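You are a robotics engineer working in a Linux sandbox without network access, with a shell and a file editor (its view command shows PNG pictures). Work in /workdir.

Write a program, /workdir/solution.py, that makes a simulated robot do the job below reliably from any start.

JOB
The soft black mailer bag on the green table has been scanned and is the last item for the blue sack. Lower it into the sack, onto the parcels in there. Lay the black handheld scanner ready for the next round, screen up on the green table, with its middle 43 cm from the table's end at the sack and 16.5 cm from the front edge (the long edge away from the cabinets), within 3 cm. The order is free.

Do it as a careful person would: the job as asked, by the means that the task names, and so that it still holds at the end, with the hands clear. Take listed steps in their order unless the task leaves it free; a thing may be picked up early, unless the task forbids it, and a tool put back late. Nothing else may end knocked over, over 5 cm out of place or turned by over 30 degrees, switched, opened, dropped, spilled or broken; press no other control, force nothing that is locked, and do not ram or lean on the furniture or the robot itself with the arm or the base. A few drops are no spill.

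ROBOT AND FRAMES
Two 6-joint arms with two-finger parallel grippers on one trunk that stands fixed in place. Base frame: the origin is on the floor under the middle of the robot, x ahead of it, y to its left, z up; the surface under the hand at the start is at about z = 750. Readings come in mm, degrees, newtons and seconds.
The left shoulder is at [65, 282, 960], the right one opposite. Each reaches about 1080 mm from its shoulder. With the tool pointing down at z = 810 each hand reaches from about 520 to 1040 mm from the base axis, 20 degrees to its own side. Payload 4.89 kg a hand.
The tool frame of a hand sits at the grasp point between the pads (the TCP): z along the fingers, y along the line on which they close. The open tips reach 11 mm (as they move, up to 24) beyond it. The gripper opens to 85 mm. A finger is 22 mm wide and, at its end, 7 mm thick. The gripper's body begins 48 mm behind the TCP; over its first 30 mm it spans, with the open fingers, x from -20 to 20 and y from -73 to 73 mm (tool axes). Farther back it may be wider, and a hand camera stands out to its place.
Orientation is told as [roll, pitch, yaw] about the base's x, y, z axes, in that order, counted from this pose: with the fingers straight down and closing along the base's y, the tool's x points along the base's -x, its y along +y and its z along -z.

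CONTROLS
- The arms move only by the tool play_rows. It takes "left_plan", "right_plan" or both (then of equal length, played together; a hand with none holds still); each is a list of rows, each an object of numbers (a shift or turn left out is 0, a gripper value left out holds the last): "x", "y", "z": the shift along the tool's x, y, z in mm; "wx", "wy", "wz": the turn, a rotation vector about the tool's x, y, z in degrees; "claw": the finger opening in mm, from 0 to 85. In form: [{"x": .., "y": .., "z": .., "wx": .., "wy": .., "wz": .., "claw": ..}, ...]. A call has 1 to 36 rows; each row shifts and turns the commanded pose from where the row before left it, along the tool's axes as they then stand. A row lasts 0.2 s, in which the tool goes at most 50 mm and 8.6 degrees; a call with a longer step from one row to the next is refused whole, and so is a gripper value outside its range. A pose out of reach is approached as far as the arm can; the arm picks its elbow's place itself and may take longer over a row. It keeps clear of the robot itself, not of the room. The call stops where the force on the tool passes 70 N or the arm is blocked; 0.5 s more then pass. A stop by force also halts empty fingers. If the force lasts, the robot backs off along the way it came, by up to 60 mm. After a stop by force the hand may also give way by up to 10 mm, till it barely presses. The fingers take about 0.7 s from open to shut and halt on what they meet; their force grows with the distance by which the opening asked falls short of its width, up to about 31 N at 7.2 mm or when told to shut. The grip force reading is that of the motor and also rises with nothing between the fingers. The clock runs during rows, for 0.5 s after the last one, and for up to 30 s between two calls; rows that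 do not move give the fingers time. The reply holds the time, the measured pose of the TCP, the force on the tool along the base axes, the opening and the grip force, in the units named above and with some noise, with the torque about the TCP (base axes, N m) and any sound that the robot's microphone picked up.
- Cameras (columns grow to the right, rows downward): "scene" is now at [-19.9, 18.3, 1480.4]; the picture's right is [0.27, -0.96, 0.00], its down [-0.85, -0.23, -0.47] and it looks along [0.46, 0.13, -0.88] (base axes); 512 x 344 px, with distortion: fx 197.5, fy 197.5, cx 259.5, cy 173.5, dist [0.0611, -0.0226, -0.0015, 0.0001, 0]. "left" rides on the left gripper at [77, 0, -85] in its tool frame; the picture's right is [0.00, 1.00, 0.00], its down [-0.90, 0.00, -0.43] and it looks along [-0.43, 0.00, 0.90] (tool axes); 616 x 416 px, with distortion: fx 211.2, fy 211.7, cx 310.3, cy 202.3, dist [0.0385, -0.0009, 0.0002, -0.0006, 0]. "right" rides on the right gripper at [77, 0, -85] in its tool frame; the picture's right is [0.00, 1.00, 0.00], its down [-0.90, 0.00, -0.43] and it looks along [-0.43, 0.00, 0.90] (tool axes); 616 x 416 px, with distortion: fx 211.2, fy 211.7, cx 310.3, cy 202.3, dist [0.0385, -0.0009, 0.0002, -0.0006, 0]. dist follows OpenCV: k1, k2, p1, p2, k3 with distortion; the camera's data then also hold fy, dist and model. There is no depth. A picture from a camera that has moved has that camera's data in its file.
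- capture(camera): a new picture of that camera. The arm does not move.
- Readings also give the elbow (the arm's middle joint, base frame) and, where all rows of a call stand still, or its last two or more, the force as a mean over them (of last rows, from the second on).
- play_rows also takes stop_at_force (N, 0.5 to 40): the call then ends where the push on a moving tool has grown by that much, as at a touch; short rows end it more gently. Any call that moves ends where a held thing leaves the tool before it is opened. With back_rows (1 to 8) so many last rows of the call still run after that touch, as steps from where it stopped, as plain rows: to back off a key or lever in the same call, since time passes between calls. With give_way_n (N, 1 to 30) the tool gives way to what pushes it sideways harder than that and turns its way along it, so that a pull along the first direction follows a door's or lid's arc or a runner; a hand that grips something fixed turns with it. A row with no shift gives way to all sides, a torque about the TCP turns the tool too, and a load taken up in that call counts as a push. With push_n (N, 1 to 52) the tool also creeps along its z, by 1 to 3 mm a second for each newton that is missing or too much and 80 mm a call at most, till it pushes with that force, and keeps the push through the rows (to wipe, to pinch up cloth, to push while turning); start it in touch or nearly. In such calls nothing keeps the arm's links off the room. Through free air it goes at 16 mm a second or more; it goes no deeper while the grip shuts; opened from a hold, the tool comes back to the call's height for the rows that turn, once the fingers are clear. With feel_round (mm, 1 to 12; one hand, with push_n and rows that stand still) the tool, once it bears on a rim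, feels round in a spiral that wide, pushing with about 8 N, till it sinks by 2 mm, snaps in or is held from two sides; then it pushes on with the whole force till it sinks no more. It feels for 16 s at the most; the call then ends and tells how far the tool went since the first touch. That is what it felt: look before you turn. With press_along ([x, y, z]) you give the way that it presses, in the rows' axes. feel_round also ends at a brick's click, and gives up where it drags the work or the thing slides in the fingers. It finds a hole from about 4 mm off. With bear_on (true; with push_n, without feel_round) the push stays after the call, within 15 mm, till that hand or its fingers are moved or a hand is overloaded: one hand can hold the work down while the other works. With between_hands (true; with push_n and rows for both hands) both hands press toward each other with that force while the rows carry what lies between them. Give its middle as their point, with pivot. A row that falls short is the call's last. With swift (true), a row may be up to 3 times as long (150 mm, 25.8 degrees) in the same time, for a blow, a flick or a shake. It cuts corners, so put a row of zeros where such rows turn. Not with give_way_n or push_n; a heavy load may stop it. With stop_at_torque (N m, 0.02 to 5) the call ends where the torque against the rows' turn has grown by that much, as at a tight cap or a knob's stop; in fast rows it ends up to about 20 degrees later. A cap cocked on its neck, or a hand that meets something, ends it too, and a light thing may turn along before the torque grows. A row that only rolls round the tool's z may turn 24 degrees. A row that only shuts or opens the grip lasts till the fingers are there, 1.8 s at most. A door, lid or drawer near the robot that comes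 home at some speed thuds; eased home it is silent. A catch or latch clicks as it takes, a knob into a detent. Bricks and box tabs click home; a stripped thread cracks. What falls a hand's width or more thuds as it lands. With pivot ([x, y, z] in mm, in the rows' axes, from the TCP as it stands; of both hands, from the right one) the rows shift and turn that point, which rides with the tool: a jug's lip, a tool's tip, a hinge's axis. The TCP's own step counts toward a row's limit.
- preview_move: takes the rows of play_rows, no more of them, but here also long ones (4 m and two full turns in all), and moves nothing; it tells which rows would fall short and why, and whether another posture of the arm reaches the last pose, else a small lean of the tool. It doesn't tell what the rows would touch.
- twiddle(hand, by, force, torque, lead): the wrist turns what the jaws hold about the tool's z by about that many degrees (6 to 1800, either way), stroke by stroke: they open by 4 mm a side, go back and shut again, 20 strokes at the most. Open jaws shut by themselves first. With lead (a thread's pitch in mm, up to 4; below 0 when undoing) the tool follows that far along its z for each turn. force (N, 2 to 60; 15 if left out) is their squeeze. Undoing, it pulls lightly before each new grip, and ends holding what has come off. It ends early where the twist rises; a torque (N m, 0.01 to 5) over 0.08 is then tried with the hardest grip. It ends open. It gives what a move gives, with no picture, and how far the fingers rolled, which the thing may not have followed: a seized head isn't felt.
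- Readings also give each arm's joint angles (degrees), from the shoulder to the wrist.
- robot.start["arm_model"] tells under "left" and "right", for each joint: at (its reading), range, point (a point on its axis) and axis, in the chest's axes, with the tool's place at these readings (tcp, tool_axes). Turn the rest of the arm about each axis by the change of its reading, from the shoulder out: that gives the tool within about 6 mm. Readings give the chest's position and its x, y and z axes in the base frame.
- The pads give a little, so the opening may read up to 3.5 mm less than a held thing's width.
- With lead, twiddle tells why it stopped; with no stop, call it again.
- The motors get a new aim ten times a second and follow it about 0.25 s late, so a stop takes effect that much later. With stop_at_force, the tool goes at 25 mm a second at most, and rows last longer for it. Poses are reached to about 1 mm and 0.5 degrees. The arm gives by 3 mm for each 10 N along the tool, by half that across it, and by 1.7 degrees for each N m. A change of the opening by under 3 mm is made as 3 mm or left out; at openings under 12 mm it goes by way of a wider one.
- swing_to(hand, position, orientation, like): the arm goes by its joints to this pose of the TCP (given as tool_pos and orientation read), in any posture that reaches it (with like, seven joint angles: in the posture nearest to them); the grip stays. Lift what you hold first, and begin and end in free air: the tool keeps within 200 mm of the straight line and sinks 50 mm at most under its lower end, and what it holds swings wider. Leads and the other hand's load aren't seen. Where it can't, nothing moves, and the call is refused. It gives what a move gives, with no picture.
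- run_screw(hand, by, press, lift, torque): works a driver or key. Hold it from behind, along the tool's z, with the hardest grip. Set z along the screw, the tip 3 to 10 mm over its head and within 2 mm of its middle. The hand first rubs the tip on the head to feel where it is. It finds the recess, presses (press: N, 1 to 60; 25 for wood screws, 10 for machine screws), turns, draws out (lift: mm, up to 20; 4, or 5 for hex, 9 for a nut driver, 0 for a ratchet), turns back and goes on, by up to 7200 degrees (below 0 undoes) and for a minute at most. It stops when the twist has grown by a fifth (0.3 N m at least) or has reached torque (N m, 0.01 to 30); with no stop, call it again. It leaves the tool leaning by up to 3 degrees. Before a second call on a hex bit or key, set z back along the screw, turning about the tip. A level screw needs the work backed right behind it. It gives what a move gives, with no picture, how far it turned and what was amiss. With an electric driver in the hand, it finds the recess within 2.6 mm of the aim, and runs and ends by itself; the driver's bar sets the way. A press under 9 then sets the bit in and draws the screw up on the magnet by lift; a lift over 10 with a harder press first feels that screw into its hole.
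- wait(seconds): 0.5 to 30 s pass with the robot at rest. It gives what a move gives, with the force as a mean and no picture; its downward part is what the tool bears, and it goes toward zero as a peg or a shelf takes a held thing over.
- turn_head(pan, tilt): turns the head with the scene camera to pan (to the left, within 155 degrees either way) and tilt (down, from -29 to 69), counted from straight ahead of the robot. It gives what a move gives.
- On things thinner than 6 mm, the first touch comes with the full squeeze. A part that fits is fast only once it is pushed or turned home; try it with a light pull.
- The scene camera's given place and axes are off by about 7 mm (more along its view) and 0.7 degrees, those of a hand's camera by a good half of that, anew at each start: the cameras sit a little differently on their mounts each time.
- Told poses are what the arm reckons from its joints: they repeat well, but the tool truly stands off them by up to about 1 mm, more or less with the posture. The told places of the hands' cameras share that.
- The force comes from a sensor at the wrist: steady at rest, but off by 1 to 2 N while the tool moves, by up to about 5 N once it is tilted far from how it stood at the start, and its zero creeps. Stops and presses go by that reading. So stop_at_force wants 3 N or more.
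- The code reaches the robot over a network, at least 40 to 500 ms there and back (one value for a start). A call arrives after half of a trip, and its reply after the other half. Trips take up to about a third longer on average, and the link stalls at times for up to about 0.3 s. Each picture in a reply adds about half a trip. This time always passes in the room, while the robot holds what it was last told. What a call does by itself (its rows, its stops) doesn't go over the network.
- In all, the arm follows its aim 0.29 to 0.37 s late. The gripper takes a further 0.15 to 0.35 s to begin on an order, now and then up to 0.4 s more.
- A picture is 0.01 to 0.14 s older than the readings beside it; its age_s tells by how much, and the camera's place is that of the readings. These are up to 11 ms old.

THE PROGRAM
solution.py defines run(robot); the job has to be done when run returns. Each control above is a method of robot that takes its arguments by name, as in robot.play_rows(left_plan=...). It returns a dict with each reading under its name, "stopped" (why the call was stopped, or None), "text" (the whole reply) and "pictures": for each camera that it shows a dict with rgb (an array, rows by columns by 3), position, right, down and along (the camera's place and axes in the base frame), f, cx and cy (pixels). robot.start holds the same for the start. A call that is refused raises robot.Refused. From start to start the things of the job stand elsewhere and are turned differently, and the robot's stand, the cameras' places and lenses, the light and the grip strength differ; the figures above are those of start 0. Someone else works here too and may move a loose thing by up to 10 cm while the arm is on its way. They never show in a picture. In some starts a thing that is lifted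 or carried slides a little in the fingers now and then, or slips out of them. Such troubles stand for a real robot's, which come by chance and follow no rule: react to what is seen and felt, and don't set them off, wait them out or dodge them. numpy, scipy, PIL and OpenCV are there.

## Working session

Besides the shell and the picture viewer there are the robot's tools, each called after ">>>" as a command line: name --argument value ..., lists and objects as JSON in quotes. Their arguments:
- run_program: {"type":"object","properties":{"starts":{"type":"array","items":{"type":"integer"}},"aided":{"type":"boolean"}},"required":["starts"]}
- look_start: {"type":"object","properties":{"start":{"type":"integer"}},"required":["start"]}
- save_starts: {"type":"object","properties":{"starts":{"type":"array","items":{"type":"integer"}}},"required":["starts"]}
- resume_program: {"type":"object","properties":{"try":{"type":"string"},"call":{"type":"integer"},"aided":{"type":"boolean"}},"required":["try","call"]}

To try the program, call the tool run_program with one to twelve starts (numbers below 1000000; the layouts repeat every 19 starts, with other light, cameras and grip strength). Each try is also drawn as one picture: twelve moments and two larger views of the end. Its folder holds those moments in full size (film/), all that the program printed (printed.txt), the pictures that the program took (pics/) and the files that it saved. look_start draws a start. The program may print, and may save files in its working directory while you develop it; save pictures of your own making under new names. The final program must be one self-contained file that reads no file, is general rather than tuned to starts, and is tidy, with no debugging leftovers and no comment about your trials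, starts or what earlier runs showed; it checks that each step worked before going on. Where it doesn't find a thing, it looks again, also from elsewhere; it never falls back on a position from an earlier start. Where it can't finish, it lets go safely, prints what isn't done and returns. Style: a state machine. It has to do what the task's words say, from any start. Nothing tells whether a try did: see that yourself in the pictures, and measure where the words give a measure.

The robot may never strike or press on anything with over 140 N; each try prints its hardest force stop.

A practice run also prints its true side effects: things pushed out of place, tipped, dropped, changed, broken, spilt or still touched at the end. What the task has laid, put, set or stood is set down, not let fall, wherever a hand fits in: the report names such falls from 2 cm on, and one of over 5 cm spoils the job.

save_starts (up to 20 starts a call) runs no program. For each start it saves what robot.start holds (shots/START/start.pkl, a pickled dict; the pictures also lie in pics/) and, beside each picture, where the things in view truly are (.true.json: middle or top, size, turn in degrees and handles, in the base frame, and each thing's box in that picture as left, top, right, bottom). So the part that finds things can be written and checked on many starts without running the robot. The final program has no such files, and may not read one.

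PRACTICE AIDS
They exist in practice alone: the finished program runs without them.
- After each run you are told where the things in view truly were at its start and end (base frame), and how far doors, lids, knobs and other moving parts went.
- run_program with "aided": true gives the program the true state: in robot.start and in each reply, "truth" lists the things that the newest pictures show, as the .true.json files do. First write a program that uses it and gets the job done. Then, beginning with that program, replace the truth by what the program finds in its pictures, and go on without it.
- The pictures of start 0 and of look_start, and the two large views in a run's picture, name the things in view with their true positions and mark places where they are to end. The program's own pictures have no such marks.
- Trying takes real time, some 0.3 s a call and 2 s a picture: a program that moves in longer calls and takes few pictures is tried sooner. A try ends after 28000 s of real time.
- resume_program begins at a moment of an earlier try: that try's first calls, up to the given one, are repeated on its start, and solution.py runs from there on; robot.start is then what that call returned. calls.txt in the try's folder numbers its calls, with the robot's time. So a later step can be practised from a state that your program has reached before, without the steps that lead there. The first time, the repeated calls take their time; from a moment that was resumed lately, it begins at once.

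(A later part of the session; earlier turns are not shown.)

```bash
cd /workdir && ls src dev && wc -l src/*.py && cat src/*.py
```

```text
dev:
cam.py
data.py
e1.py
e10.py
e11.py
e12.py
e13.py
e14.py
e15.py
e16.py
e17.py
e18.py
e19.py
e2.py
e20.py
e21.py
e22.py
e23.py
e24.py
e3.py
e4.py
e5.py
e6.py
e7.py
e8.py
e9.py
kin.py
lib.py
mont.py
sack_sheet.png
score.py
search.py
sheet_sack.py
solution_026.py
solution_033.py
src_v024
t_clear.py
t_col.py
t_far.py
t_laid.py
t_mailer.py
t_moved.py
t_pad.py
t_reach.py
t_route.py
t_sack.py
t_scan.py
t_shape.py
t_skew.py
t_skew2.py
t_skew3.py
t_stay.py
t_stayed.py
t_table.py
t_table2.py
tmp.png
views.py
wrap.py

src:
a_head.py
b_table.py
c_mailer.py
d_sack.py
e_scanner.py
f_hand.py
g_job.py
  215 src/a_head.py
   68 src/b_table.py
   82 src/c_mailer.py
   75 src/d_sack.py
   70 src/e_scanner.py
  112 src/f_hand.py
  263 src/g_job.py
  885 total
"""Lower the mailer bag into the sack, then lay the scanner at its place on the table.

Lengths are in mm and angles in degrees, in the base frame unless said otherwise.
"""
import itertools
from collections import Counter
from contextlib import suppress

import cv2
import numpy as np
from scipy import ndimage
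from scipy.optimize import least_squares
from scipy.spatial.transform import Rotation

UP = np.array([0.0, 0.0, 1.0])

# The work place. The heights of the sack's rim and of the parcels in it are rough: they only aim the cameras.
TABLE_Z, SACK_Z, PILE_Z = 750.0, 540.0, 230.0
GOAL_FROM_END, GOAL_FROM_FRONT, GOAL_TOLERANCE = 430.0, 165.0, 10.0

# The things: length, width and thickness. The mailer's seam droops, and its faces bulge beyond it.
MAILER = np.array([192.0, 152.0, 33.0])
MAILER_SEAM, SEAM_DROOP, BULGE = np.array([215.0, 150.0, 0.0]), 4.0, 4.0
SCANNER = np.array([160.0, 80.0, 21.0])
SCREEN, SCREEN_OFFSET, KEY_OFFSET = np.array([102.0, 59.5]), 3.0, 58.0

# Handling the mailer: how deep and thick the pinch is, and the height that a level hand needs.
MAILER_BITE, MAILER_GAP, PINCH_ROOM = 24.0, 26.0, 90.0
# It is laid along LAY_YAW and comes to lie askew, one corner far to the right, so the hand keeps to the left.
LAY_YAW, LAY_LEFT = 92.0, 8.0
SKEWS = (16, 13, 10, 7)
OVER_PILE = np.array([[-97.0, -78.0, 470.0], [-97.0, 42.0, 470.0], [-37.0, -18.0, 470.0]])

# Handling the scanner. The stages of the approach are told from the grip, in the tool frame.
SCANNER_GAP, SCANNER_GRIP_Z, SCANNER_GRIP_BEHIND = 70.0, TABLE_Z + 20, 25.0
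APPROACH = ((-20, 0, -130), (0, 0, -55), (0, 0, -25))
LEANS, MOST_CARRY_LEAN = (0, 8, 16, 25, 35, 45), 20
CARRY_HEIGHT, CARRY_ROOM = 30.0, 60.0

# The robot.
MOST_VISITS = 15
OPEN, CLEAR_Z = 85.0, 1000.0
SHOULDER = {"left": np.array([65.0, 282.0, 960.0]), "right": np.array([65.0, -282.0, 960.0])}
PARK = {"left": np.array([620.0, 400.0, 1100.0]), "right": np.array([560.0, -330.0, 1100.0])}
TOOL_DOWN = np.diag([-1.0, 1.0, -1.0])
CAMERA_IN_TOOL = np.array([77.0, 0.0, -85.0])
CAMERA_SHIFTS = np.arange(-14, 14.1, 0.5)
# Boxes (x, y and z range in the tool frame) that cover one half of the open gripper.
GRIPPER_BOXES = (((-12, 12), (41, 52), (-30, 13)),
                 ((-19, 19), (30, 66), (-52, -25)),
                 ((-21, 21), (20, 76), (-88, -40)),
                 ((-39, 39), (0, 42), (-95, -60)))


# ---------------------------------------------------------------- geometry

def unit(v):
    v = np.asarray(v, float)
    return v / np.linalg.norm(v)


def heading(degrees):
    return np.array([np.cos(np.radians(degrees)), np.sin(np.radians(degrees)), 0.0])


def bearing(v):
    return np.degrees(np.arctan2(v[1], v[0]))


def at_height(point, z):
    return np.array([point[0], point[1], z], float)


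def axes_from(z, y):
    """Tool axes (as columns) with the fingers along z, closing as nearly along y as can be."""
    z = unit(z)
    y = unit(y - z * np.dot(y, z))
    return np.column_stack([np.cross(y, z), y, z])


def leaning(way, lean):
    """The way of fingers that point down and lean towards way, and the way square to it that rises."""
    sine, cosine = np.sin(np.radians(lean)), np.cos(np.radians(lean))
    return sine * way - cosine * UP, cosine * way + sine * UP


def axes_of(roll_pitch_yaw):
    return Rotation.from_euler("xyz", roll_pitch_yaw, degrees=True).as_matrix() @ TOOL_DOWN


def grid(centre, half_x, half_y, step, yaw=0.0):
    """Points of a level grid round centre, indexed [along heading(yaw), across it]."""
    a, b = (np.arange(-round(h / step), round(h / step) + 1) * step for h in (half_x, half_y))
    return centre + a[:, None, None] * heading(yaw) + b[None, :, None] * heading(yaw + 90)


def disc(radius):
    return cv2.getStructuringElement(cv2.MORPH_ELLIPSE, (2 * radius + 1, 2 * radius + 1))


def opened(mask, radius):
    return cv2.morphologyEx(mask.astype(np.uint8), cv2.MORPH_OPEN, disc(radius)) > 0


def closed(mask, radius):
    return cv2.morphologyEx(mask.astype(np.uint8), cv2.MORPH_CLOSE, disc(radius)) > 0


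def blobs(mask, least):
    """The connected parts of a mask that have at least so many cells, largest first."""
    labels, _ = ndimage.label(mask)
    sizes = np.bincount(labels.ravel())[1:]
    return [labels == k + 1 for k in np.argsort(-sizes) if sizes[k] >= least]


def rectangle(points):
    """Middle, yaw of the long side, length and width of the least rectangle round level points."""
    middle, (a, b), angle = cv2.minAreaRect(points[:, :2].astype(np.float32))
    return at_height(middle, points[0, 2]), angle if a >= b else angle + 90, max(a, b), min(a, b)


# ---------------------------------------------------------------- pictures

class View:
    """A picture with its camera. Colours are logarithms, so that exposure drops out."""

    def __init__(self, picture, tool=None):
        self.origin = np.array(picture["position"], float)
        self.axes = np.array([picture["right"], picture["down"], picture["along"]], float)
        self.focal = np.array([picture["f"], picture.get("fy", picture["f"])], float)
        self.centre = np.array([picture["cx"], picture["cy"]], float)
        self.dist = np.array(picture.get("dist", np.zeros(5)), float)
        self.tool = tool
        self.rgb = np.asarray(picture["rgb"], np.float32)
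        logs = np.log(cv2.GaussianBlur(self.rgb, (0, 0), 0.8) + 4)
        self.light = logs[..., 1]
        self.yellow = logs[..., 1] - logs[..., 2]
        self.green = logs[..., 1] - logs[..., 0]
        self.seen = ~self.gripper_mask() if tool else np.ones(self.light.shape, bool)
        self.table_colour = self.colour_of_table()

    def project(self, points):
        q = (np.asarray(points, float) - self.origin) @ self.axes.T
        x, y = np.moveaxis(np.clip(q[..., :2] / np.maximum(q[..., 2:], 1e-3), -2.2, 2.2), -1, 0)
        k1, k2, p1, p2, k3 = self.dist
        r2 = x * x + y * y
        bounded = np.minimum(r2, 3.4)
        radial = 1 + bounded * (k1 + bounded * (k2 + bounded * k3))
        u = x * radial + 2 * p1 * x * y + p2 * (r2 + 2 * x * x)
        v = y * radial + p1 * (r2 + 2 * y * y) + 2 * p2 * x * y
        return np.where(q[..., 2:] > 1, np.stack([u, v], -1) * self.focal + self.centre, -999.0)

    def on_plane(self, pixels, z):
        """Where the rays of these pixels (column, row) meet the level plane at height z."""
        matrix = np.array([[self.focal[0], 0, self.centre[0]], [0, self.focal[1], self.centre[1]], [0, 0, 1]])
        flat = cv2.undistortPoints(np.ascontiguousarray(pixels, float).reshape(-1, 1, 2), matrix, self.dist)[:, 0]
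        rays = np.column_stack([flat, np.ones(len(flat))]) @ self.axes
        return self.origin + rays * ((z - self.origin[2]) / np.minimum(rays[:, 2:], -1e-3))

    def sample(self, image, points, outside=0.0):
        """The image's values where these points show."""
        pixels = self.project(points)
        return ndimage.map_coordinates(np.asarray(image, np.float32), [pixels[..., 1], pixels[..., 0]],
                                       order=1, cval=outside)

    def shows(self, mask, points):
        return self.sample(mask, points) > 0.5

    def gripper_mask(self):
        position, axes = self.tool
        mask = np.zeros(self.light.shape, np.uint8)
        for box, side in itertools.product(GRIPPER_BOXES, (1, -1)):
            corners = np.array(list(itertools.product(*box))) * [1, side, 1]
            pixels = self.project(position + corners @ axes.T)
            cv2.fillConvexPoly(mask, cv2.convexHull(pixels[pixels[:, 0] > -999].astype(np.int32)), 1)
        return cv2.dilate(mask, disc(9)) > 0

    def pad_clarity(self):
        """How clearly the open fingertips' inner edges show at each of CAMERA_SHIFTS beside their told place."""
        position, axes = self.tool
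        x, y = np.meshgrid(np.arange(-13.0, 3.0), CAMERA_SHIFTS, indexing="ij")

        def light_at(across):
            return self.sample(self.light, position + np.stack([x, y + across, 0 * x + 11], -1) @ axes.T)

        def edge(across):
            return np.clip(light_at(across - np.sign(across)) - light_at(across + np.sign(across)), 0, None).mean(0)

        return np.max([np.sqrt(edge(half) * edge(-half)) for half in np.arange(39, 46.1, 0.5)], axis=0)

    def colour_of_table(self):
        """Median colour of the greenish pixels on the work surface ahead of the robot."""
        greenish = (self.seen & (self.yellow > 0.08) & (self.yellow < 0.42) & (self.green > -0.05)
                    & (self.green < 0.2) & (self.light > np.log(55)))
        points = grid(np.array([700.0, -150.0, TABLE_Z]), 330, 330, 10)
        points = points[self.shows(greenish, points)]
        channels = (self.light, self.yellow, self.green)
        if len(points) < 60:
            return [np.median(c[self.seen]) for c in channels]
        return [np.median(self.sample(c, points)) for c in channels]

    def bare(self, slack=0.11):
        """Pixels that have the table top's colour."""
        light, yellow, green = self.table_colour
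        return (self.seen & (self.light > light - 0.8) & (self.yellow > yellow - slack)
                & (self.yellow < yellow + 0.17) & (self.green > green - 0.08) & (self.green < green + 0.12))

    def black(self):
        darkness = self.table_colour[0] - self.light
        return (darkness > np.where(self.yellow > 0.4, 1.35, 0.85)) & (self.yellow > -0.35)

    def blue(self):
        return self.seen & (self.yellow < -0.33) & (self.green > 0.25)


# ---------------------------------------------------------------- finding the table

class Table:
    """The table top, told by the corner of its front edge and its end at the sack."""

    def __init__(self, corner, yaw):
        self.corner, self.yaw = corner, yaw
        self.inward, self.lengthwise = heading(yaw), heading(yaw - 90)

    def point(self, from_front, from_end, height=0.0):
        return self.corner + from_front * self.inward + from_end * self.lengthwise + height * UP

    @property
    def goal(self):
        return self.point(GOAL_FROM_FRONT, GOAL_FROM_END)

    def margin(self, points):
        """How far the points lie inside the front edge and the end."""
        offset = points - self.corner
        return np.minimum(offset @ self.inward, offset @ self.lengthwise)


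def edge_maps(view, points, step, gap):
    """How much each point of a grid looks like the table's front edge and like its end.

    The floor before the table is green too, but paler, so the front edge is held to the table's own hue.
    """
    layers = np.array([view.sample(c, points) for c in (0.35 * view.light, view.yellow, view.green)])
    seen, bare = view.shows(view.seen, points), view.sample(view.bare(0.2), points)
    shift, maps = max(1, round(gap / step)), []
    for across, way, paler in ((0, 1, 0.12), (1, -1, 0.26)):
        def inside(a, steps=shift):
            return np.roll(a, -way * steps, across - 2)
        smooth = ndimage.uniform_filter1d(layers, round(30 / step), axis=2 - across)
        jump = inside(smooth) - inside(smooth, -shift)
        jump[1] *= np.where(jump[1] > 0, 1.0, 0.3)
        contrast = np.linalg.norm(jump, axis=0)
        top = bare * np.clip((smooth[1] - view.table_colour[1] + paler) / 0.06, 0, 1)
        known = inside(seen) & inside(seen, -shift)
        maps.append((contrast / (contrast + 0.1) * inside(top, 2 * shift) * known, known))
    return maps


def fit_table(views, guess, span, step, yaws, gap):
    """The best table corner within span of the guess, and the weaker edge's clarity (0 to 1)."""
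    run, best = round(500 / step), (None, 0.0)
    for yaw in yaws:
        middle = guess + 250 * (heading(yaw) - heading(yaw + 90))
        points = grid(middle, span + 265, span + 265, step, yaw)
        maps = np.sum([edge_maps(v, points, step, gap) for v in views], axis=0).astype(float)
        front = ndimage.uniform_filter1d(maps[0], run, axis=2, origin=(run - 1) // 2, mode="constant")
        end = ndimage.uniform_filter1d(maps[1], run, axis=1, origin=-(run // 2), mode="constant")
        front, end = (m[0] / np.maximum(m[1], 0.5) for m in (front, end))
        score = np.sqrt(np.maximum(front * end, 0)) * (np.abs(points - guess).max(axis=-1) <= span)
        cell = np.unravel_index(score.argmax(), score.shape)
        if score[cell] > best[1]:
            best = Table(points[cell], yaw), score[cell]
    return best


def rough_table(view):
    return fit_table([view], np.array([400.0, 200.0, TABLE_Z]), 300, 6, np.arange(-24, 25, 2), 9)


def exact_table(views, rough):
    return fit_table(views, rough.corner, 60, 2.5, rough.yaw + np.arange(-4, 4.1, 0.5), 5)


# ---------------------------------------------------------------- finding the mailer

class Mailer:
    """The mailer as a pillow: its middle, and its long, short and upward axes as columns."""

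    SIGNS = np.array([[1, 1, 0], [-1, 1, 0], [-1, -1, 0], [1, -1, 0]])
    PER_SIDE = 14

    def __init__(self, middle, axes):
        self.middle, self.axes = middle, axes

    def corners(self, size=MAILER):
        return self.middle + (self.SIGNS * size / 2) @ self.axes.T

    def seam(self):
        """Points along the seam that runs round the bag, and the seam's direction at each."""
        corners = self.corners(MAILER_SEAM) - SEAM_DROOP * self.axes[:, 2]
        sides = np.roll(corners, -1, axis=0) - corners
        share = np.linspace(0.12, 0.88, self.PER_SIDE)[:, None]
        return (np.vstack([c + share * s for c, s in zip(corners, sides)]),
                np.repeat(sides, self.PER_SIDE, axis=0))

    def moved(self, change):
        """Shifted by change[:3] and turned by change[3:], in mm at 100 mm from the middle."""
        return Mailer(self.middle + change[:3], Rotation.from_rotvec(change[3:] / 100).as_matrix() @ self.axes)


class Outline:
    """The black shapes in a view, as each pixel's distance from their border (below 0 inside)."""

    def __init__(self, view):
        self.view = view
        self.mask = opened(ndimage.binary_fill_holes(closed(view.black() & view.seen, 3)), 2)
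        self.distance = ndimage.distance_transform_edt(~self.mask) - ndimage.distance_transform_edt(self.mask)
        self.seen = ndimage.binary_erosion(view.seen, iterations=4)
< truncated lines 396-643 >
...touch} if touch else {}))
            if stopped and "as much as was asked" in stopped:
                return True
            if stopped:
                raise Halted(stopped)
        askew = np.degrees(Rotation.from_matrix(self.axes.T @ axes).magnitude())
        if np.linalg.norm(self.position - position) > 20 or askew > 8:
            raise Halted(f"the {self.side} hand fell short")
        return False

    def rise_to(self, z, step=45):
        if self.position[2] < z:
            self.move(at_height(self.position, z), step=step)

    def park(self):
        place = PARK[self.side]
        if self.reaches([(place, TOOL_DOWN)]):
            self.move(place, TOOL_DOWN)
        else:
            self.readings.update(self.robot.swing_to(hand=self.side, position=place.tolist(),
                                                     orientation=[0, 0, 0], like=self.posture))

    def release(self, gap=OPEN):
        self.play([{"claw": gap}])
        self.gripping = False

    def shut(self):
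        self.play([{"claw": 0}])
        self.gripping, self.trail = True, []

    def holds(self, thickness):
        return self.gripping and abs(self.gap - thickness) < 14 and self.readings[self.side + "_grip_force"] > 5

    def put_back(self):
        """Retrace the way since the grip, down to where the held thing was taken from."""
        trail, self.trail = self.trail, []
        for pose in reversed(trail):
            with suppress(Halted):
                self.move(*pose, step=20, touch=8 if pose is trail[0] else None)

    def view(self):
        """A new picture, with the camera's place corrected by where the fingertips show in it."""
        reply = self.robot.capture(camera=self.side)
        self.readings.update(reply)
        view = View(reply["pictures"][self.side], (self.position, self.axes))
        if self.gap > OPEN - 3:
            self.clarity += view.pad_clarity()
        if self.clarity.any():
            view.origin -= CAMERA_SHIFTS[self.clarity.argmax()] * self.axes[:, 1]
        return view

    def look_from(self, place, pitch=5, roll=0):
        axes = axes_of([roll, pitch, 0])
        self.move(place - axes @ CAMERA_IN_TOOL, axes)
        return self.view()


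# ---------------------------------------------------------------- the job

class Job:
    """The state machine. Each state is a method that returns the next one, or None at the end.

    The left hand takes the mailer and the right hand the scanner. After any trouble the hands are freed and
    the part in hand starts again from a new look; it is given up when a state has been visited too often.
    """

    def __init__(self, robot):
        self.robot, self.readings = robot, dict(robot.start)
        self.left, self.right = (Hand(robot, self.readings, side) for side in ("left", "right"))
        self.parts = [("the mailer is not on the parcels in the sack", self.inspect_sack),
                      ("the scanner is not at its place", self.locate_scanner)]
        self.lack, self.restart = "the table was not found, so neither thing was moved", self.survey
        self.undone, self.visits, self.visit = [], Counter(), 0
        self.overview = self.table = self.pile = self.bed = self.bare_bed = None
        self.mailer = self.watched = self.skew = self.scanner = self.via = self.scanner_grip = None

    def run(self):
        state = self.survey
        while state:
            self.visit = self.visits[state.__name__]
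            self.visits[state.__name__] += 1
            if self.visit >= MOST_VISITS:
                state = self.give_up
            try:
                state = state()
            except (Halted, self.robot.Refused) as trouble:
                print(f"{state.__name__}: {trouble}")
                state = self.recover
        print("Not done: " + "; ".join(self.undone) if self.undone else "Done.")

    # -- the course of the job

    def survey(self):
        self.overview = self.look_round()
        rough, clarity = rough_table(self.overview)
        if clarity < 0.4:
            return self.survey
        table, clarity = exact_table(self.look_along_edges(rough), rough)
        if clarity < 0.35:
            return self.survey
        self.table = table
        return self.next_part

    def next_part(self):
        if not (self.parts and self.table):
            return None
        self.lack, self.restart = self.parts.pop(0)
        self.visits.clear()
        return self.restart

    def recover(self):
        self.free_hands()
        return self.restart

    def give_up(self):
        self.undone.append(self.lack)
        self.free_hands()
        return self.next_part

    # -- the mailer

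    def inspect_sack(self):
        """Find the sack, the parcels in it, and the place on them where the mailer is to lie."""
        sack = find_sack(self.look_round() if self.visit else self.overview, self.table)
        if sack is None:
            return self.inspect_sack
        self.pile = find_pile(self.left.look_from(at_height(sack, CLEAR_Z) + self.elsewhere() / 2), sack)
        if self.pile is None:
            return self.inspect_sack
        views = [self.left.look_from(self.pile + place + self.elsewhere() / 5) for place in OVER_PILE]
        self.left.rise_to(CLEAR_Z - 50)
        self.bed, self.bare_bed = find_bed(views, self.pile), views[-1]
        return self.inspect_sack if self.bed is None else self.choose_skew

    def choose_skew(self):
        """Skew the hand against the mailer as far as reach allows: that keeps the wrist off the sack's near rim."""
        spare = 25 * unit(self.bed - SHOULDER["left"])
        for degrees in SKEWS:
            self.skew = Rotation.from_euler("y", degrees, degrees=True).as_matrix()
            position, axes = self.over_bed(-100, 70, 15)
            if self.left.reaches([(position + spare, axes)]):
                break
        self.restart = self.locate_mailer
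        return self.locate_mailer

    def locate_mailer(self):
        outlines = [Outline(view) for view in self.look_along_edges(self.table)]
        guess = guess_mailer(outlines, self.table)
        if guess is None:
            return self.locate_mailer
        beside = self.left.look_from(at_height(guess.middle, TABLE_Z) + [60, 170, 380], pitch=10, roll=-10)
        self.mailer, share = fit_mailer(outlines + [Outline(beside)], guess)
        self.watched = outlines[0]
        return self.grip_mailer if share > 0.6 else self.locate_mailer

    def grip_mailer(self):
        """Pinch the overhanging corner nearest to the sack, from the side, and lift it."""
        corner = min(self.mailer.corners(), key=lambda c: c @ self.table.lengthwise)
        if corner[2] < TABLE_Z + PINCH_ROOM:
            return self.locate_mailer
        inward = unit(at_height(self.mailer.middle - corner, 0))
        level = axes_from(inward, UP) @ self.skew
        for pose in ((corner - 150 * inward + 130 * UP, axes_from(*leaning(inward, 45)) @ self.skew),
                     (corner - 50 * inward, level)):
            self.left.move(*pose)
            if not self.mailer_stayed():
                return self.recover
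        self.left.move(corner + MAILER_BITE * inward, level, touch=5)
        self.left.shut()
        if self.left.holds(MAILER_GAP):
            self.left.move(self.left.position + 55 * UP, level, step=15)
        return self.carry_mailer if self.left.holds(MAILER_GAP) else self.recover

    def carry_mailer(self):
        """Draw it level off the table, let it hang over the sack, turn its top to the way of laying, lower it."""
        inward = unit(at_height((self.left.axes @ self.skew.T)[:, 2], 0))
        self.left.move(self.left.position - 300 * inward, step=25)
        for yaw in (bearing(inward), 180, LAY_YAW):
            self.left.move(at_height(self.bed, TABLE_Z + 150), axes_from(-UP, heading(yaw)) @ self.skew, step=25)
        self.restart = self.check_mailer
        self.left.move(*self.over_bed(-10, 440, 15), step=25)
        self.left.move(*self.over_bed(-15, 240, 35), step=15)
        return self.lay_mailer if self.left.holds(MAILER_GAP) else self.recover

    def lay_mailer(self):
        """Touch down with the far corner and draw back till the bag nearly lies.

        The open fingers then leave it backwards, without pressing on it, and rise clear of the sack's wall.
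        """
        hand, pose = self.left, self.over_bed
        if not hand.move(*pose(-15, 130, 35), touch=3):
            raise Halted("the mailer met nothing in the sack")
        touch = hand.position[2] - self.bed[2]
        hand.move(*pose(-45, touch - 40, 33), step=8)
        hand.move(*pose(-80, touch - 100, 24), step=8)
        hand.move(*pose(-88, touch - 122, 22), step=8)
        hand.release()
        hand.move(*pose(-118, touch - 128, 9), step=5)
        hand.move(*pose(-112, touch - 55, 3, left=-25), step=10)
        hand.move(*pose(-50, touch + 100, 0, left=-40), step=20)
        return self.check_mailer

    def check_mailer(self):
        """The glossy mailer mirrors the sack, so the bed turns blue where it lies."""
        points = grid(self.bed + MAILER[2] * UP, 60, 60, 5)
        before = self.bare_bed.sample(self.bare_bed.yellow, points)
        views = (self.left.look_from(self.pile + place) for place in OVER_PILE[::-1])
        laid = any(np.mean(before - view.sample(view.yellow, points) > 0.25) > 0.4 for view in views)
        self.left.rise_to(CLEAR_Z - 50)
        self.left.park()
        self.restart = self.locate_mailer
        return self.next_part if laid else self.locate_mailer

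    # -- the scanner

    def locate_scanner(self):
        views = [self.right.look_from(self.table.point(200, 400, 450) + self.elsewhere()),
                 self.right.look_from(self.table.point(325, 280, 450) + self.elsewhere(), pitch=-15)]
        self.scanner = find_scanner(views[1], self.table) or find_scanner(views[0], self.table)
        if self.scanner is None:
            return self.locate_scanner
        self.via, room = plan_route(views, self.table, self.scanner)
        return self.choose_grip if room > CARRY_ROOM else self.locate_scanner

    def choose_grip(self):
        """Choose the most upright grip on the scanner that leaves reach to spare, or else the flattest."""
        outward = unit(at_height(self.scanner.middle - SHOULDER["right"], 0))
        for lean, turn in itertools.product(LEANS, (0, 180)):
            spare = (15 if lean < LEANS[-1] else -10) * outward
            poses = [self.scanner.grip(lean, turn, stage) for stage in APPROACH] + [self.scanner.grip(lean, turn)]
            if self.right.reaches([(position + spare, axes) for position, axes in poses]):
                self.scanner_grip = lean, turn
                return self.grip_scanner
        return self.locate_scanner

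    def grip_scanner(self):
        """Come down in stages, aiming anew at each, and grip it by its sides below the side keys."""
        for stage in APPROACH:
            self.right.move(*self.scanner.grip(*self.scanner_grip, stage))
            seen = find_scanner(self.right.view(), self.table)
            if seen is None and stage == APPROACH[-1]:
                break
            if seen is None or np.linalg.norm(seen.middle - self.scanner.middle) > 30:
                return self.recover
            self.scanner = seen
        self.right.move(*self.scanner.grip(*self.scanner_grip, APPROACH[-1]))
        if self.right.move(*self.scanner.grip(*self.scanner_grip), touch=5):
            return self.recover
        self.right.shut()
        return self.carry_scanner if self.right.holds(SCANNER_GAP) else self.recover

    def carry_scanner(self):
        """Carry it low over bare table. From a steep lean it goes part of the way, to be gripped anew there."""
        start, axes = self.scanner.middle, self.right.axes
        offset = self.right.position - start + CARRY_HEIGHT * UP
        steep = self.scanner_grip[0] > MOST_CARRY_LEAN
        for place in (start, start + 0.8 * (self.via - start)) if steep else (start, self.via, self.table.goal):
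            self.right.move(place + offset, axes, step=20)
        return self.set_scanner if self.right.holds(SCANNER_GAP) else self.recover

    def set_scanner(self):
        self.right.move(at_height(self.right.position, SCANNER_GRIP_Z - 8), touch=8)
        self.right.release()
        self.right.move(self.right.position + 150 * UP, step=20)
        return self.check_scanner

    def check_scanner(self):
        self.scanner = find_scanner(self.right.view(), self.table)
        self.right.rise_to(CLEAR_Z)
        if self.scanner is None or np.linalg.norm(self.scanner.middle - self.table.goal) > GOAL_TOLERANCE:
            return self.locate_scanner
        return self.next_part

    # -- what the states share

    def elsewhere(self):
        """A shift of the viewpoint that is new at each visit of a state."""
        return 70 * heading(100 * self.visit) if self.visit else np.zeros(3)

    def look_round(self):
        """A picture of the head camera, with both hands out of its way."""
        self.left.park()
        self.right.park()
        self.robot.turn_head(pan=5 + self.elsewhere()[1] / 3, tilt=52 + self.elsewhere()[0] / 10)
        return View(self.robot.capture(camera="scene")["pictures"]["scene"])

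    def look_along_edges(self, table):
        """Pictures from above the table's front edge and from above its corner at the sack."""
        return [self.right.look_from(table.point(145, 445, 450) + self.elsewhere()),
                self.left.look_from(table.point(125, 65, 450) + self.elsewhere())]

    def mailer_stayed(self):
        """Whether the right hand's camera still shows the mailer's outline where it was found."""
        change = Outline(self.right.view()).misfit(self.mailer) - self.watched.misfit(self.mailer)
        return np.mean(np.abs(change) < 6) > 0.75

    def over_bed(self, along, height, tilt, left=LAY_LEFT):
        """The pose of a hand so far along the way of laying from the bed and so high, tilted along that way."""
        way = heading(LAY_YAW)
        position = self.bed + along * way + left * heading(LAY_YAW + 90) + height * UP
        return position, axes_from(*leaning(way, tilt)) @ self.skew

    def free_hands(self):
        """Put back what a hand still holds, then open the fingers and draw them clear."""
        for hand, thickness in ((self.left, MAILER_GAP), (self.right, SCANNER_GAP)):
            with suppress(self.robot.Refused):
                if hand.holds(thickness):
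                    hand.put_back()
                hand.release()
                with suppress(Halted):
                    if hand.position[2] < CLEAR_Z - 60:
                        hand.move(hand.position - 80 * hand.axes[:, 2], step=15)
                with suppress(Halted):
                    hand.rise_to(CLEAR_Z, step=25)
                with suppress(Halted):
                    hand.park()


def run(robot):
    Job(robot).run()
```

```bash
cd /workdir && cat src/c_mailer.py | sed -n 30,82p; cat src/d_sack.py src/e_scanner.py; sed -n 1,65p src/f_hand.py
```

```text
    def __init__(self, view):
        self.view = view
        self.mask = opened(ndimage.binary_fill_holes(closed(view.black() & view.seen, 3)), 2)
        self.distance = ndimage.distance_transform_edt(~self.mask) - ndimage.distance_transform_edt(self.mask)
        self.seen = ndimage.binary_erosion(view.seen, iterations=4)

    def misfit(self, mailer):
        """How far (mm) the mailer's contour lies outside the black shape, along its seam."""
        points, along = mailer.seam()
        ray = points - self.view.origin
        outward = np.cross(ray, along)
        slant = (outward / np.linalg.norm(outward, axis=1, keepdims=True)) @ mailer.axes[:, 2]
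        mm_per_pixel = ray @ self.view.axes[2] / self.view.focal[0]
        return self.view.sample(self.distance, points) * mm_per_pixel + BULGE * np.maximum(slant, 0)


def guess_mailer(outlines, table):
    """A level first guess: the height at which the views' black shapes overlap as a mailer would."""
    best, step = (None, 0.6), 5
    for height in range(15, 220, 10):
        points = grid(table.point(350, 300, height), 400, 400, step, table.yaw)
        seen = np.array([o.view.shows(o.view.seen, points) for o in outlines])
        black = np.array([o.view.shows(o.mask, points) for o in outlines])
        agreed = (black.sum(0) >= 2) & (black | ~seen).all(0) & (table.margin(points) > -70)
        for blob in blobs(opened(agreed, 4), 0.4 * MAILER[0] * MAILER[1] / step ** 2):
            middle, yaw, length, width = rectangle(points[blob])
            fill = blob.sum() * step ** 2 / max(length, MAILER_SEAM[0]) / max(width, MAILER_SEAM[1])
            if fill > best[1]:
                best = Mailer(middle, np.column_stack([heading(yaw), heading(yaw + 90), UP])), fill
    return best[0]


def fit_mailer(outlines, mailer):
    """The nearly level pose that fits the outlines best, and the share of the seam that lies on them."""
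    for tolerance in (10.0, 5.0):
        seen = [o.view.shows(o.seen, mailer.seam()[0]) for o in outlines]

        def misfits(change):
            return np.concatenate([o.misfit(mailer.moved(change))[s] for o, s in zip(outlines, seen)])

        def residuals(change):
            return np.r_[tolerance * np.arctan(misfits(change) / tolerance), 3 * change[3:5]]

        def slopes(change):
            return np.column_stack([residuals(change + d) - residuals(change - d) for d in 0.5 * np.eye(6)])

        change = least_squares(residuals, np.zeros(6), slopes, x_scale=10.0, max_nfev=25).x
        close = np.abs(misfits(change)) < 9
        mailer = mailer.moved(change)
    return mailer, close.mean() if len(close) > 24 else 0.0


# ---------------------------------------------------------------- finding the sack and the parcels in it

def pixels_of(mask):
    return np.argwhere(mask)[:, ::-1]


def find_sack(view, table):
    """Rough middle of the largest blue thing of a sack's size beyond the table's end."""
    for blob in blobs(opened(view.blue(), 2), 600):
        points = view.on_plane(pixels_of(blob)[::3], SACK_Z)
        middle, (_, _, length, width) = np.median(points, axis=0), rectangle(points)
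        if 100 < (table.corner - middle) @ table.lengthwise < 700 and width > 250 and length < 1300:
            return middle
    return None


def find_pile(view, near):
    """Middle of the parcels that show against the sack's blue within a sack's radius of near."""
    step = 4
    points = grid(at_height(near, PILE_Z), 320, 320, step)
    plain = view.shows(view.seen & (view.yellow > -0.05), points)
    walls = closed(view.shows(view.yellow < -0.3, points), 2)
    for blob in blobs(opened(closed(plain, 10), 3), (150 / step) ** 2):
        middle, _, length, _ = rectangle(points[blob])
        hull = cv2.fillConvexPoly(np.zeros(blob.shape, np.uint8), cv2.convexHull(pixels_of(blob)), 1)
        ring = (cv2.dilate(hull, disc(14)) > 0) & ~(cv2.dilate(hull, disc(8)) > 0)
        if length < 520 and walls[ring].mean() > 0.6:
            return middle
    return None


def height_map(views, middle, step=4):
    """Points on the pile's top round middle, by matching the views, and which of them are sure."""
    heights = np.arange(80.0, 480.0, 6)
    flat = grid(at_height(middle, 0), 200, 200, step)
    costs = []
    for z in heights:
        layers = np.array([v.sample(v.light, flat + z * UP, np.nan) for v in views])
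        known = np.isfinite(layers).all(0)
        layers = np.nan_to_num(layers)
        weight = np.maximum(ndimage.gaussian_filter(known * 1.0, 3), 1e-3)
        detail = known * (layers - ndimage.gaussian_filter(layers * known, (0, 3, 3)) / weight)
        clash = ndimage.gaussian_filter(detail.var(0), 2.5)
        texture = ndimage.gaussian_filter((detail ** 2).mean(0), 2.5)
        costs.append(np.where(known, (clash + 1e-4) / (texture + 1e-4), 1.0))
    costs = np.array(costs)
    points = flat + heights[costs.argmin(0)][..., None] * UP
    return points, costs.min(0) < 0.5


def find_bed(views, middle):
    """Middle of the most even place of the mailer's size on the parcels near the pile's middle, or None."""
    points, sure = height_map(views, middle)
    sure &= np.mean([v.sample(v.yellow, points) for v in views], axis=0) > -0.45
    frame = np.column_stack([heading(LAY_YAW), heading(LAY_YAW + 90)])
    best = None, 0.35
    for centre in grid(middle, 120, 120, 6).reshape(-1, 3):
        offset = (points - centre) @ frame
        bed = (np.abs(offset) < 0.53 * MAILER[:2]).all(axis=-1)
        if sure[bed].mean() < 0.4:
            continue
        z = points[bed & sure][:, 2]
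        terms = np.column_stack([np.ones(len(z)), offset[bed & sure]])
        plane = np.array([np.median(z), 0, 0])
        for tolerance in (35, 20, 12):
            weight = 1 / (1 + ((z - terms @ plane) / tolerance) ** 4)
            plane = np.linalg.lstsq(terms * weight[:, None], z * weight, rcond=None)[0]
        above = z - terms @ plane
        evenness = (np.exp(-(above / 15) ** 2).sum() - np.sum(above > 25)) / max(bed.sum(), 1900)
        score = evenness - (np.linalg.norm((centre - middle)[:2]) / 400) ** 2
        if score > best[1] and np.linalg.norm(plane[1:]) < 0.45:
            best = at_height(centre, plane[0]), score
    return best[0]


# ---------------------------------------------------------------- finding the scanner

class Scanner:
    """The scanner lying screen up: its middle on the table, and the way from its key to its top."""

    def __init__(self, middle, yaw):
        self.middle, self.yaw = at_height(middle, TABLE_Z), yaw

    def covers(self, points, margin):
        offset = (points - self.middle) @ np.column_stack([heading(self.yaw), heading(self.yaw + 90)])
        return (np.abs(offset) < SCANNER[:2] / 2 + margin).all(axis=-1)

    def grip(self, lean, turn, stage=(0, 0, 0)):
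        """The pose of a hand that grips it across and leans lengthwise, or of a stage on the way there."""
        fingers, rising = leaning(heading(self.yaw + turn), lean)
        axes = axes_from(fingers, np.cross(fingers, rising))
        point = at_height(self.middle - SCANNER_GRIP_BEHIND * heading(self.yaw), SCANNER_GRIP_Z)
        return point + axes @ stage, axes


def find_scanner(view, table):
    """A lit screen of the scanner's size in a black case on the table, or None."""
    top = TABLE_Z + SCANNER[2]
    level = np.exp(view.table_colour[0])
    red, _, blue = np.moveaxis(view.rgb, -1, 0)
    azure = view.seen & (blue > min(1.1 * level, 200)) & (blue - red > 35) & (view.green > 0.12)
    best = None, 0.55
    for blob in blobs(opened(closed(azure, 2), 1), 40)[:12]:
        near = np.median(view.on_plane(pixels_of(blob), top), axis=0)
        if table.margin(near) < 0 or np.linalg.norm(near - view.origin) > 1500:
            continue
        points = grid(near, 120, 120, 1)
        glow = view.sample(blue, points)
        lit = opened(closed(glow > 0.6 * np.median(blue[blob]), 1), 2)
        for screen in blobs(lit, 0.6 * SCREEN.prod()):
            middle, yaw, length, width = rectangle(points[screen])
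            if np.abs(np.array([length, width]) / SCREEN - 1).max() > 0.22:
                continue
            face = grid(middle, 70, 36, 2, yaw)
            case = ~(np.abs(grid(np.zeros(3), 70, 36, 2)[..., :2]) < SCREEN / 2 + 3).all(axis=-1)
            score = np.mean(view.sample(blue, face)[case] < 0.5 * np.median(blue[blob]))
            keys = [view.sample(red - blue, grid(middle - way * KEY_OFFSET * heading(yaw), 8, 10, 1, yaw)).mean()
                    for way in (1, -1)]
            if score > best[1] and abs(keys[0] - keys[1]) > 6:
                yaw += 0 if keys[0] > keys[1] else 180
                best = Scanner(middle - SCREEN_OFFSET * heading(yaw), yaw), score
    return best[0]


def plan_route(views, table, scanner):
    """The way point by which the scanner gets to its goal over bare table, and the least room on that way."""
    step = 5
    points = grid(table.point(350, 330), 450, 450, step, table.yaw)
    bare = np.any([v.shows(v.bare(), points) for v in views], axis=0) | scanner.covers(points, 25)
    room = step * ndimage.distance_transform_edt(closed(bare, 2) & (table.margin(points) > 0))

    vias = points[::4, ::4][room[::4, ::4] > CARRY_ROOM]
    if not len(vias):
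        return None, 0.0
    share = np.linspace(0, 1, 30)[:, None, None]
    ends = np.array([scanner.middle, table.goal])[:, None, None]
    ways = ends + share * (vias - ends)
    cells = (ways - points[0, 0]) @ np.column_stack([heading(table.yaw), heading(table.yaw + 90)]) / step
    rooms = ndimage.map_coordinates(room, np.moveaxis(cells, -1, 0), order=1)
    toll = 1 + (np.maximum(150 - rooms, 0) / 30) ** 2
    best = (toll.mean(axis=1) * np.linalg.norm(vias - ends[:, 0], axis=-1)).sum(axis=0).argmin()
    under_way = np.linalg.norm(ways[:, :, best] - scanner.middle, axis=-1) > 100
    return vias[best], rooms[:, :, best][under_way].min(initial=150.0)


# ---------------------------------------------------------------- the hands

class Halted(Exception):
    """A move was stopped, fell short or lost what the hand held."""


class Hand:
    """One arm with its gripper and its camera. A pose is a position and the tool's axes."""

    def __init__(self, robot, readings, side):
        self.robot, self.readings, self.side = robot, readings, side
        self.posture = readings[side + "_joint angles"]
        self.clarity = np.zeros(len(CAMERA_SHIFTS))
        self.gripping, self.trail = False, []

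    @property
    def position(self):
        return np.array(self.readings[self.side + "_tool_pos"], float)

    @property
    def axes(self):
        return axes_of(self.readings[self.side + "_orientation"])

    @property
    def gap(self):
        return self.readings[self.side + "_finger_gap"]

    def rows(self, poses, step, turn):
        """Rows that lead straight from pose to pose, at most step mm and turn degrees each."""
        rows, position, axes = [], self.position, self.axes
        for goal, goal_axes in poses:
            shift, rotation = goal - position, Rotation.from_matrix(axes.T @ goal_axes).as_rotvec(degrees=True)
            count = int(max(np.linalg.norm(shift) / step, np.linalg.norm(rotation) / turn)) + 1
            for _ in range(count):
                values = np.r_[axes.T @ shift, rotation] / count
                rows.append(dict(zip(("x", "y", "z", "wx", "wy", "wz"), values.tolist())))
                axes = axes @ Rotation.from_rotvec(rotation / count, degrees=True).as_matrix()
            position = goal
        return rows

    def play(self, rows, **options):
        reply = self.robot.play_rows(**{self.side + "_plan": rows}, **options)
        self.readings.update(reply)
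        return reply["stopped"]

    def reaches(self, poses):
        reply = self.robot.preview_move(**{self.side + "_plan": self.rows(poses, 2000, 200)})
        return "fall short" not in reply["text"]

    def move(self, position, axes=None, step=45, touch=None):
        """Go straight to a pose. With touch (N), stop at that push, and tell whether there was one."""
        axes = self.axes if axes is None else axes
        rows = self.rows([(position, axes)], step, 8)
        self.trail.append((self.position, self.axes))
        for first in range(0, len(rows), 36):
            stopped = self.play(rows[first:first + 36], **({"stop_at_force": touch} if touch else {}))
            if stopped and "as much as was asked" in stopped:
                return True
            if stopped:
                raise Halted(stopped)
        askew = np.degrees(Rotation.from_matrix(self.axes.T @ axes).magnitude())
        if np.linalg.norm(self.position - position) > 20 or askew > 8:
            raise Halted(f"the {self.side} hand fell short")
        return False
```

```bash
cd /workdir && cat dev/e24.py; echo -------; cat dev/e22.py; echo ------; cat dev/wrap.py; echo -----; cat dev/score.py; echo ----; cat dev/sheet_sack.py; ls; ls tries 2>/dev/null | tail -30
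```

```text
def run(robot):
    job=Job(robot); L=job.left; r=job.readings
    o=np.array(O); job.bed=o+np.array(BED); job.skew=Rotation.from_euler('y',SK,degrees=True).as_matrix(); L.gripping=True
    def say(tag):
        for t in robot.capture(camera='left')['truth']:
            if 'mailer' in t['name']:
                cs=np.array(t['corners'])-o
                print(tag,np.round(L.position-o).astype(int),'gap',L.gap,'F',r['left_contact_force'],'m',(np.array(t['centre'])-o).astype(int),cs[cs[:,1].argmin()].astype(int),cs[cs[:,1].argmax()].astype(int))
    mv=L.move
    def move(*a,**k):
        t=mv(*a,**k); say(('T' if t else '-')+'%.0f'%np.linalg.norm(L.position-a[0])); return t
    L.move=move; op=L.release
    def rel(*a): op(*a); say('open')
    L.release=rel
    job.lay_mailer()
-------


def run(robot):
    from PIL import Image
    job=Job(robot); L=job.left; R=job.right; r=job.readings; job.parts=job.parts[:1]
    ims=[]; lay=job.lay_mailer
    def lay_mailer():
        o=np.round((job.bed-[733,478,0])/50)*50; o[2]=0
        R.look_from(np.array([580.,min(190+o[1],170),970]),pitch=20,roll=27); mv=L.move; out=[]
        def move(*a,**k):
            t=mv(*a,**k)
            x=R.view().rgb[60:330,170:480]; ims.append((255*(x/255)**.7).astype(np.uint8))
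            out.append('%s%.0f/%.0f'%('T' if t else '',np.linalg.norm(L.position-a[0]),r['left_joint angles'][3])); return t
        L.move=move; nxt=lay(); L.move=mv; R.rise_to(1000)
        print('skew',np.degrees(Rotation.from_matrix(job.skew).magnitude()).round(),'bed',job.bed.round()-o,*out)
        Image.fromarray(np.hstack([ims[k] for k in (2,3,5,6)])).save('side.png')
        return nxt
    job.lay_mailer=lay_mailer
    job.run()
------


import pickle as _pickle
def run(robot):
    job=Job(robot); pics={}; W={}; log=[]; cur=['']
    cap=robot.capture
    class R:
        def __getattr__(s,n): return getattr(robot,n)
        def capture(s,camera):
            rep=cap(camera=camera); tag=cur[0]+'_%d'%sum(k.startswith(cur[0]+'_') for k in pics)
            pics[tag]=(rep['pictures'][camera],rep.get('truth',[]),{k:v for k,v in job.readings.items() if k.endswith(('_pos','orientation','gap','force','torque','time_s'))}); return rep
    job.robot=job.left.robot=job.right.robot=R()
    def wrap(name):
        f=getattr(Job,name)
        def g(self):
            cur[0]=name+str(self.visit); log.append('%s@%d'%(name,self.readings['time_s'])); return f(self)
        g.__name__=name; setattr(Job,name,g)
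    for n in 'survey recover give_up inspect_sack locate_mailer grip_mailer carry_mailer lay_mailer check_mailer locate_scanner choose_grip grip_scanner carry_scanner set_scanner check_scanner drag_mailer'.split():
        if hasattr(Job,n): wrap(n)
    job.__init__(job.robot)
    try: job.run()
    finally:
        _pickle.dump(pics,open('views.pkl','wb'))
        open('log.txt','w').write(' '.join(log))
        t=job.table
        print(' '.join(x for x in log if x.startswith(('recover','give','locate_'))),'| goal',t and t.goal.round()[:2],'bed',None if job.bed is None else job.bed.round(),'grip',job.scanner_grip)
-----
import sys,re,glob,os
# summary of truth from views.pkl (aided runs)
sys.path.insert(0,'/workdir/dev')
from data import *
for d in sorted(glob.glob('/workdir/runs/%s_*'%sys.argv[1])):
    v=V(os.path.basename(d)); W={}
    for t in v:
        for x in v[t][1]: W[x['name']]=x
    o=np.array(W['green table']['top'])-[677,-499,750]
    print(os.path.basename(d),o[:2],'mailer',(np.array(W['black mailer bag']['centre'])-o).astype(int),'oblong tilt',W['small oblong parcel']['tilt'],'scanner err',(np.array(W['handheld scanner']['centre'])-o-[473,-235,760]).astype(int))
----
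import sys,glob,os,numpy as np
from PIL import Image,ImageDraw
ds=[d for p in sys.argv[1:] for d in sorted(glob.glob('/workdir/runs/%s_*'%p))]
W=6; H=-(-len(ds)//W); im=Image.new('RGB',(W*220,H*240))
for k,d in enumerate(ds):
    f=sorted(glob.glob(d+'/pics/*_left.png'))[-1]
    a=np.array(Image.open(f).convert('RGB').crop((200,0,420,240))).astype(float)
    a=255*(a/255)**0.6
    t=Image.fromarray(a.astype(np.uint8)); ImageDraw.Draw(t).text((3,3),d.split('start')[-1],fill='white')
    im.paste(t,(k%W*220,k//W*240))
im.save('/workdir/dev/sack_sheet.png')
dev
pics
runs
shots
solution.py
src
start0
truth.py
```

```bash
cd /workdir && ls runs | tail -40; head -3 solution.py | cut -c1-100; tail -22 solution.py | head -5; cat dev/t_skew.py
```

```text
030_start6
031_start36
032_start102
032_start105
032_start107
032_start109
032_start111
032_start112
032_start114
032_start117
032_start119
032_start124
032_start126
032_start128
033_start123455
033_start17342
033_start250016
033_start333337
033_start404048
033_start48113
033_start5021
033_start567899
033_start700010
033_start812341
033_start90244
033_start999992
034_start999992
035_start999992
036_start999992
037_start999992
038_start12
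038_start14
038_start8
038_start999992
039_start12
040_start10
040_start12
040_start14
041_start12
042_start12
"""Lower the mailer bag into the sack, then lay the scanner at its place on the table.

Lengths are in mm and angles in degrees, in the base frame unless said otherwise.


def run(robot):
    Job(robot).run()
O,BED,SK=(50,-50,0),(748,473,232),7
import sys; sys.path.insert(0,'dev')
from data import *
from kin import *
import search
def clear(q,o):
    p,R,pts,ax=KL.fk(q); e=pts[2]-131*ax[1]*np.sign(ax[1][1])
    T=S.Table(o+[338,205,750],-4); d=e-T.corner
    v=np.array([min(d@T.inward,0),min(d@T.lengthwise,0),max(d[2],0)])
    return np.linalg.norm(v)-86
def pens(q,o):
    p,R,pts,ax=KL.fk(q); z=R[:,2]; wc=p-242*z; w={}
    L=[(p-t*z,40,'hand') for t in np.linspace(80,262,6)]
    L+=[(pts[4]+(wc-pts[4])*t,42,'cap') for t in (-.18,0)]
    L+=[(pts[3]+(pts[4]-pts[3])*t,42,'fore') for t in (-.2,0,.3)]+[(pts[3]+(pts[2]-pts[3])*t,42,'fore') for t in np.linspace(0,.8,14)]
    for c,r,n in L: w[n]=max(w.get(n,-99),search.pen(c,r,o))
    return w
def pose(bed,yaw,along,h,tilt,skew):
    way=S.heading(yaw); A=S.axes_from(*S.leaning(way,tilt))
    return bed+along*way+h*S.UP, A@Rot.from_euler('y',skew,degrees=True).as_matrix()
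if __name__=='__main__':
  seq=[(-15,200,35),(-45,160,33),(-80,100,24),(-98,52,10),(-115,57,8)]
  for yaw in (92,):
    for skew in (0,8,12,16,20):
      out=f'{yaw} {skew:2d}'
      for o in ([-50,-50,0.],[0,50,0.],[50,-50,0.],[50,50,0.]):
        o=np.array(o); q=np.array([1.3,82,0,80,160,125,4.]); W={}; c=999; q3=999; E=0
        for a in seq:
            q,e=KL.ik(*pose(o+[731,478,232],yaw,*a,skew),q); c=min(c,clear(q,o)); q3=min(q3,q[3]); E=max(E,e)
            for k,v in pens(q,o).items(): W[k]=max(W.get(k,-99),v)
        out+=f' | e{E:.0f} q3={q3:.0f} tb{c:.0f} '+' '.join(f'{k}{v:.0f}' for k,v in W.items())
      print(out)
```

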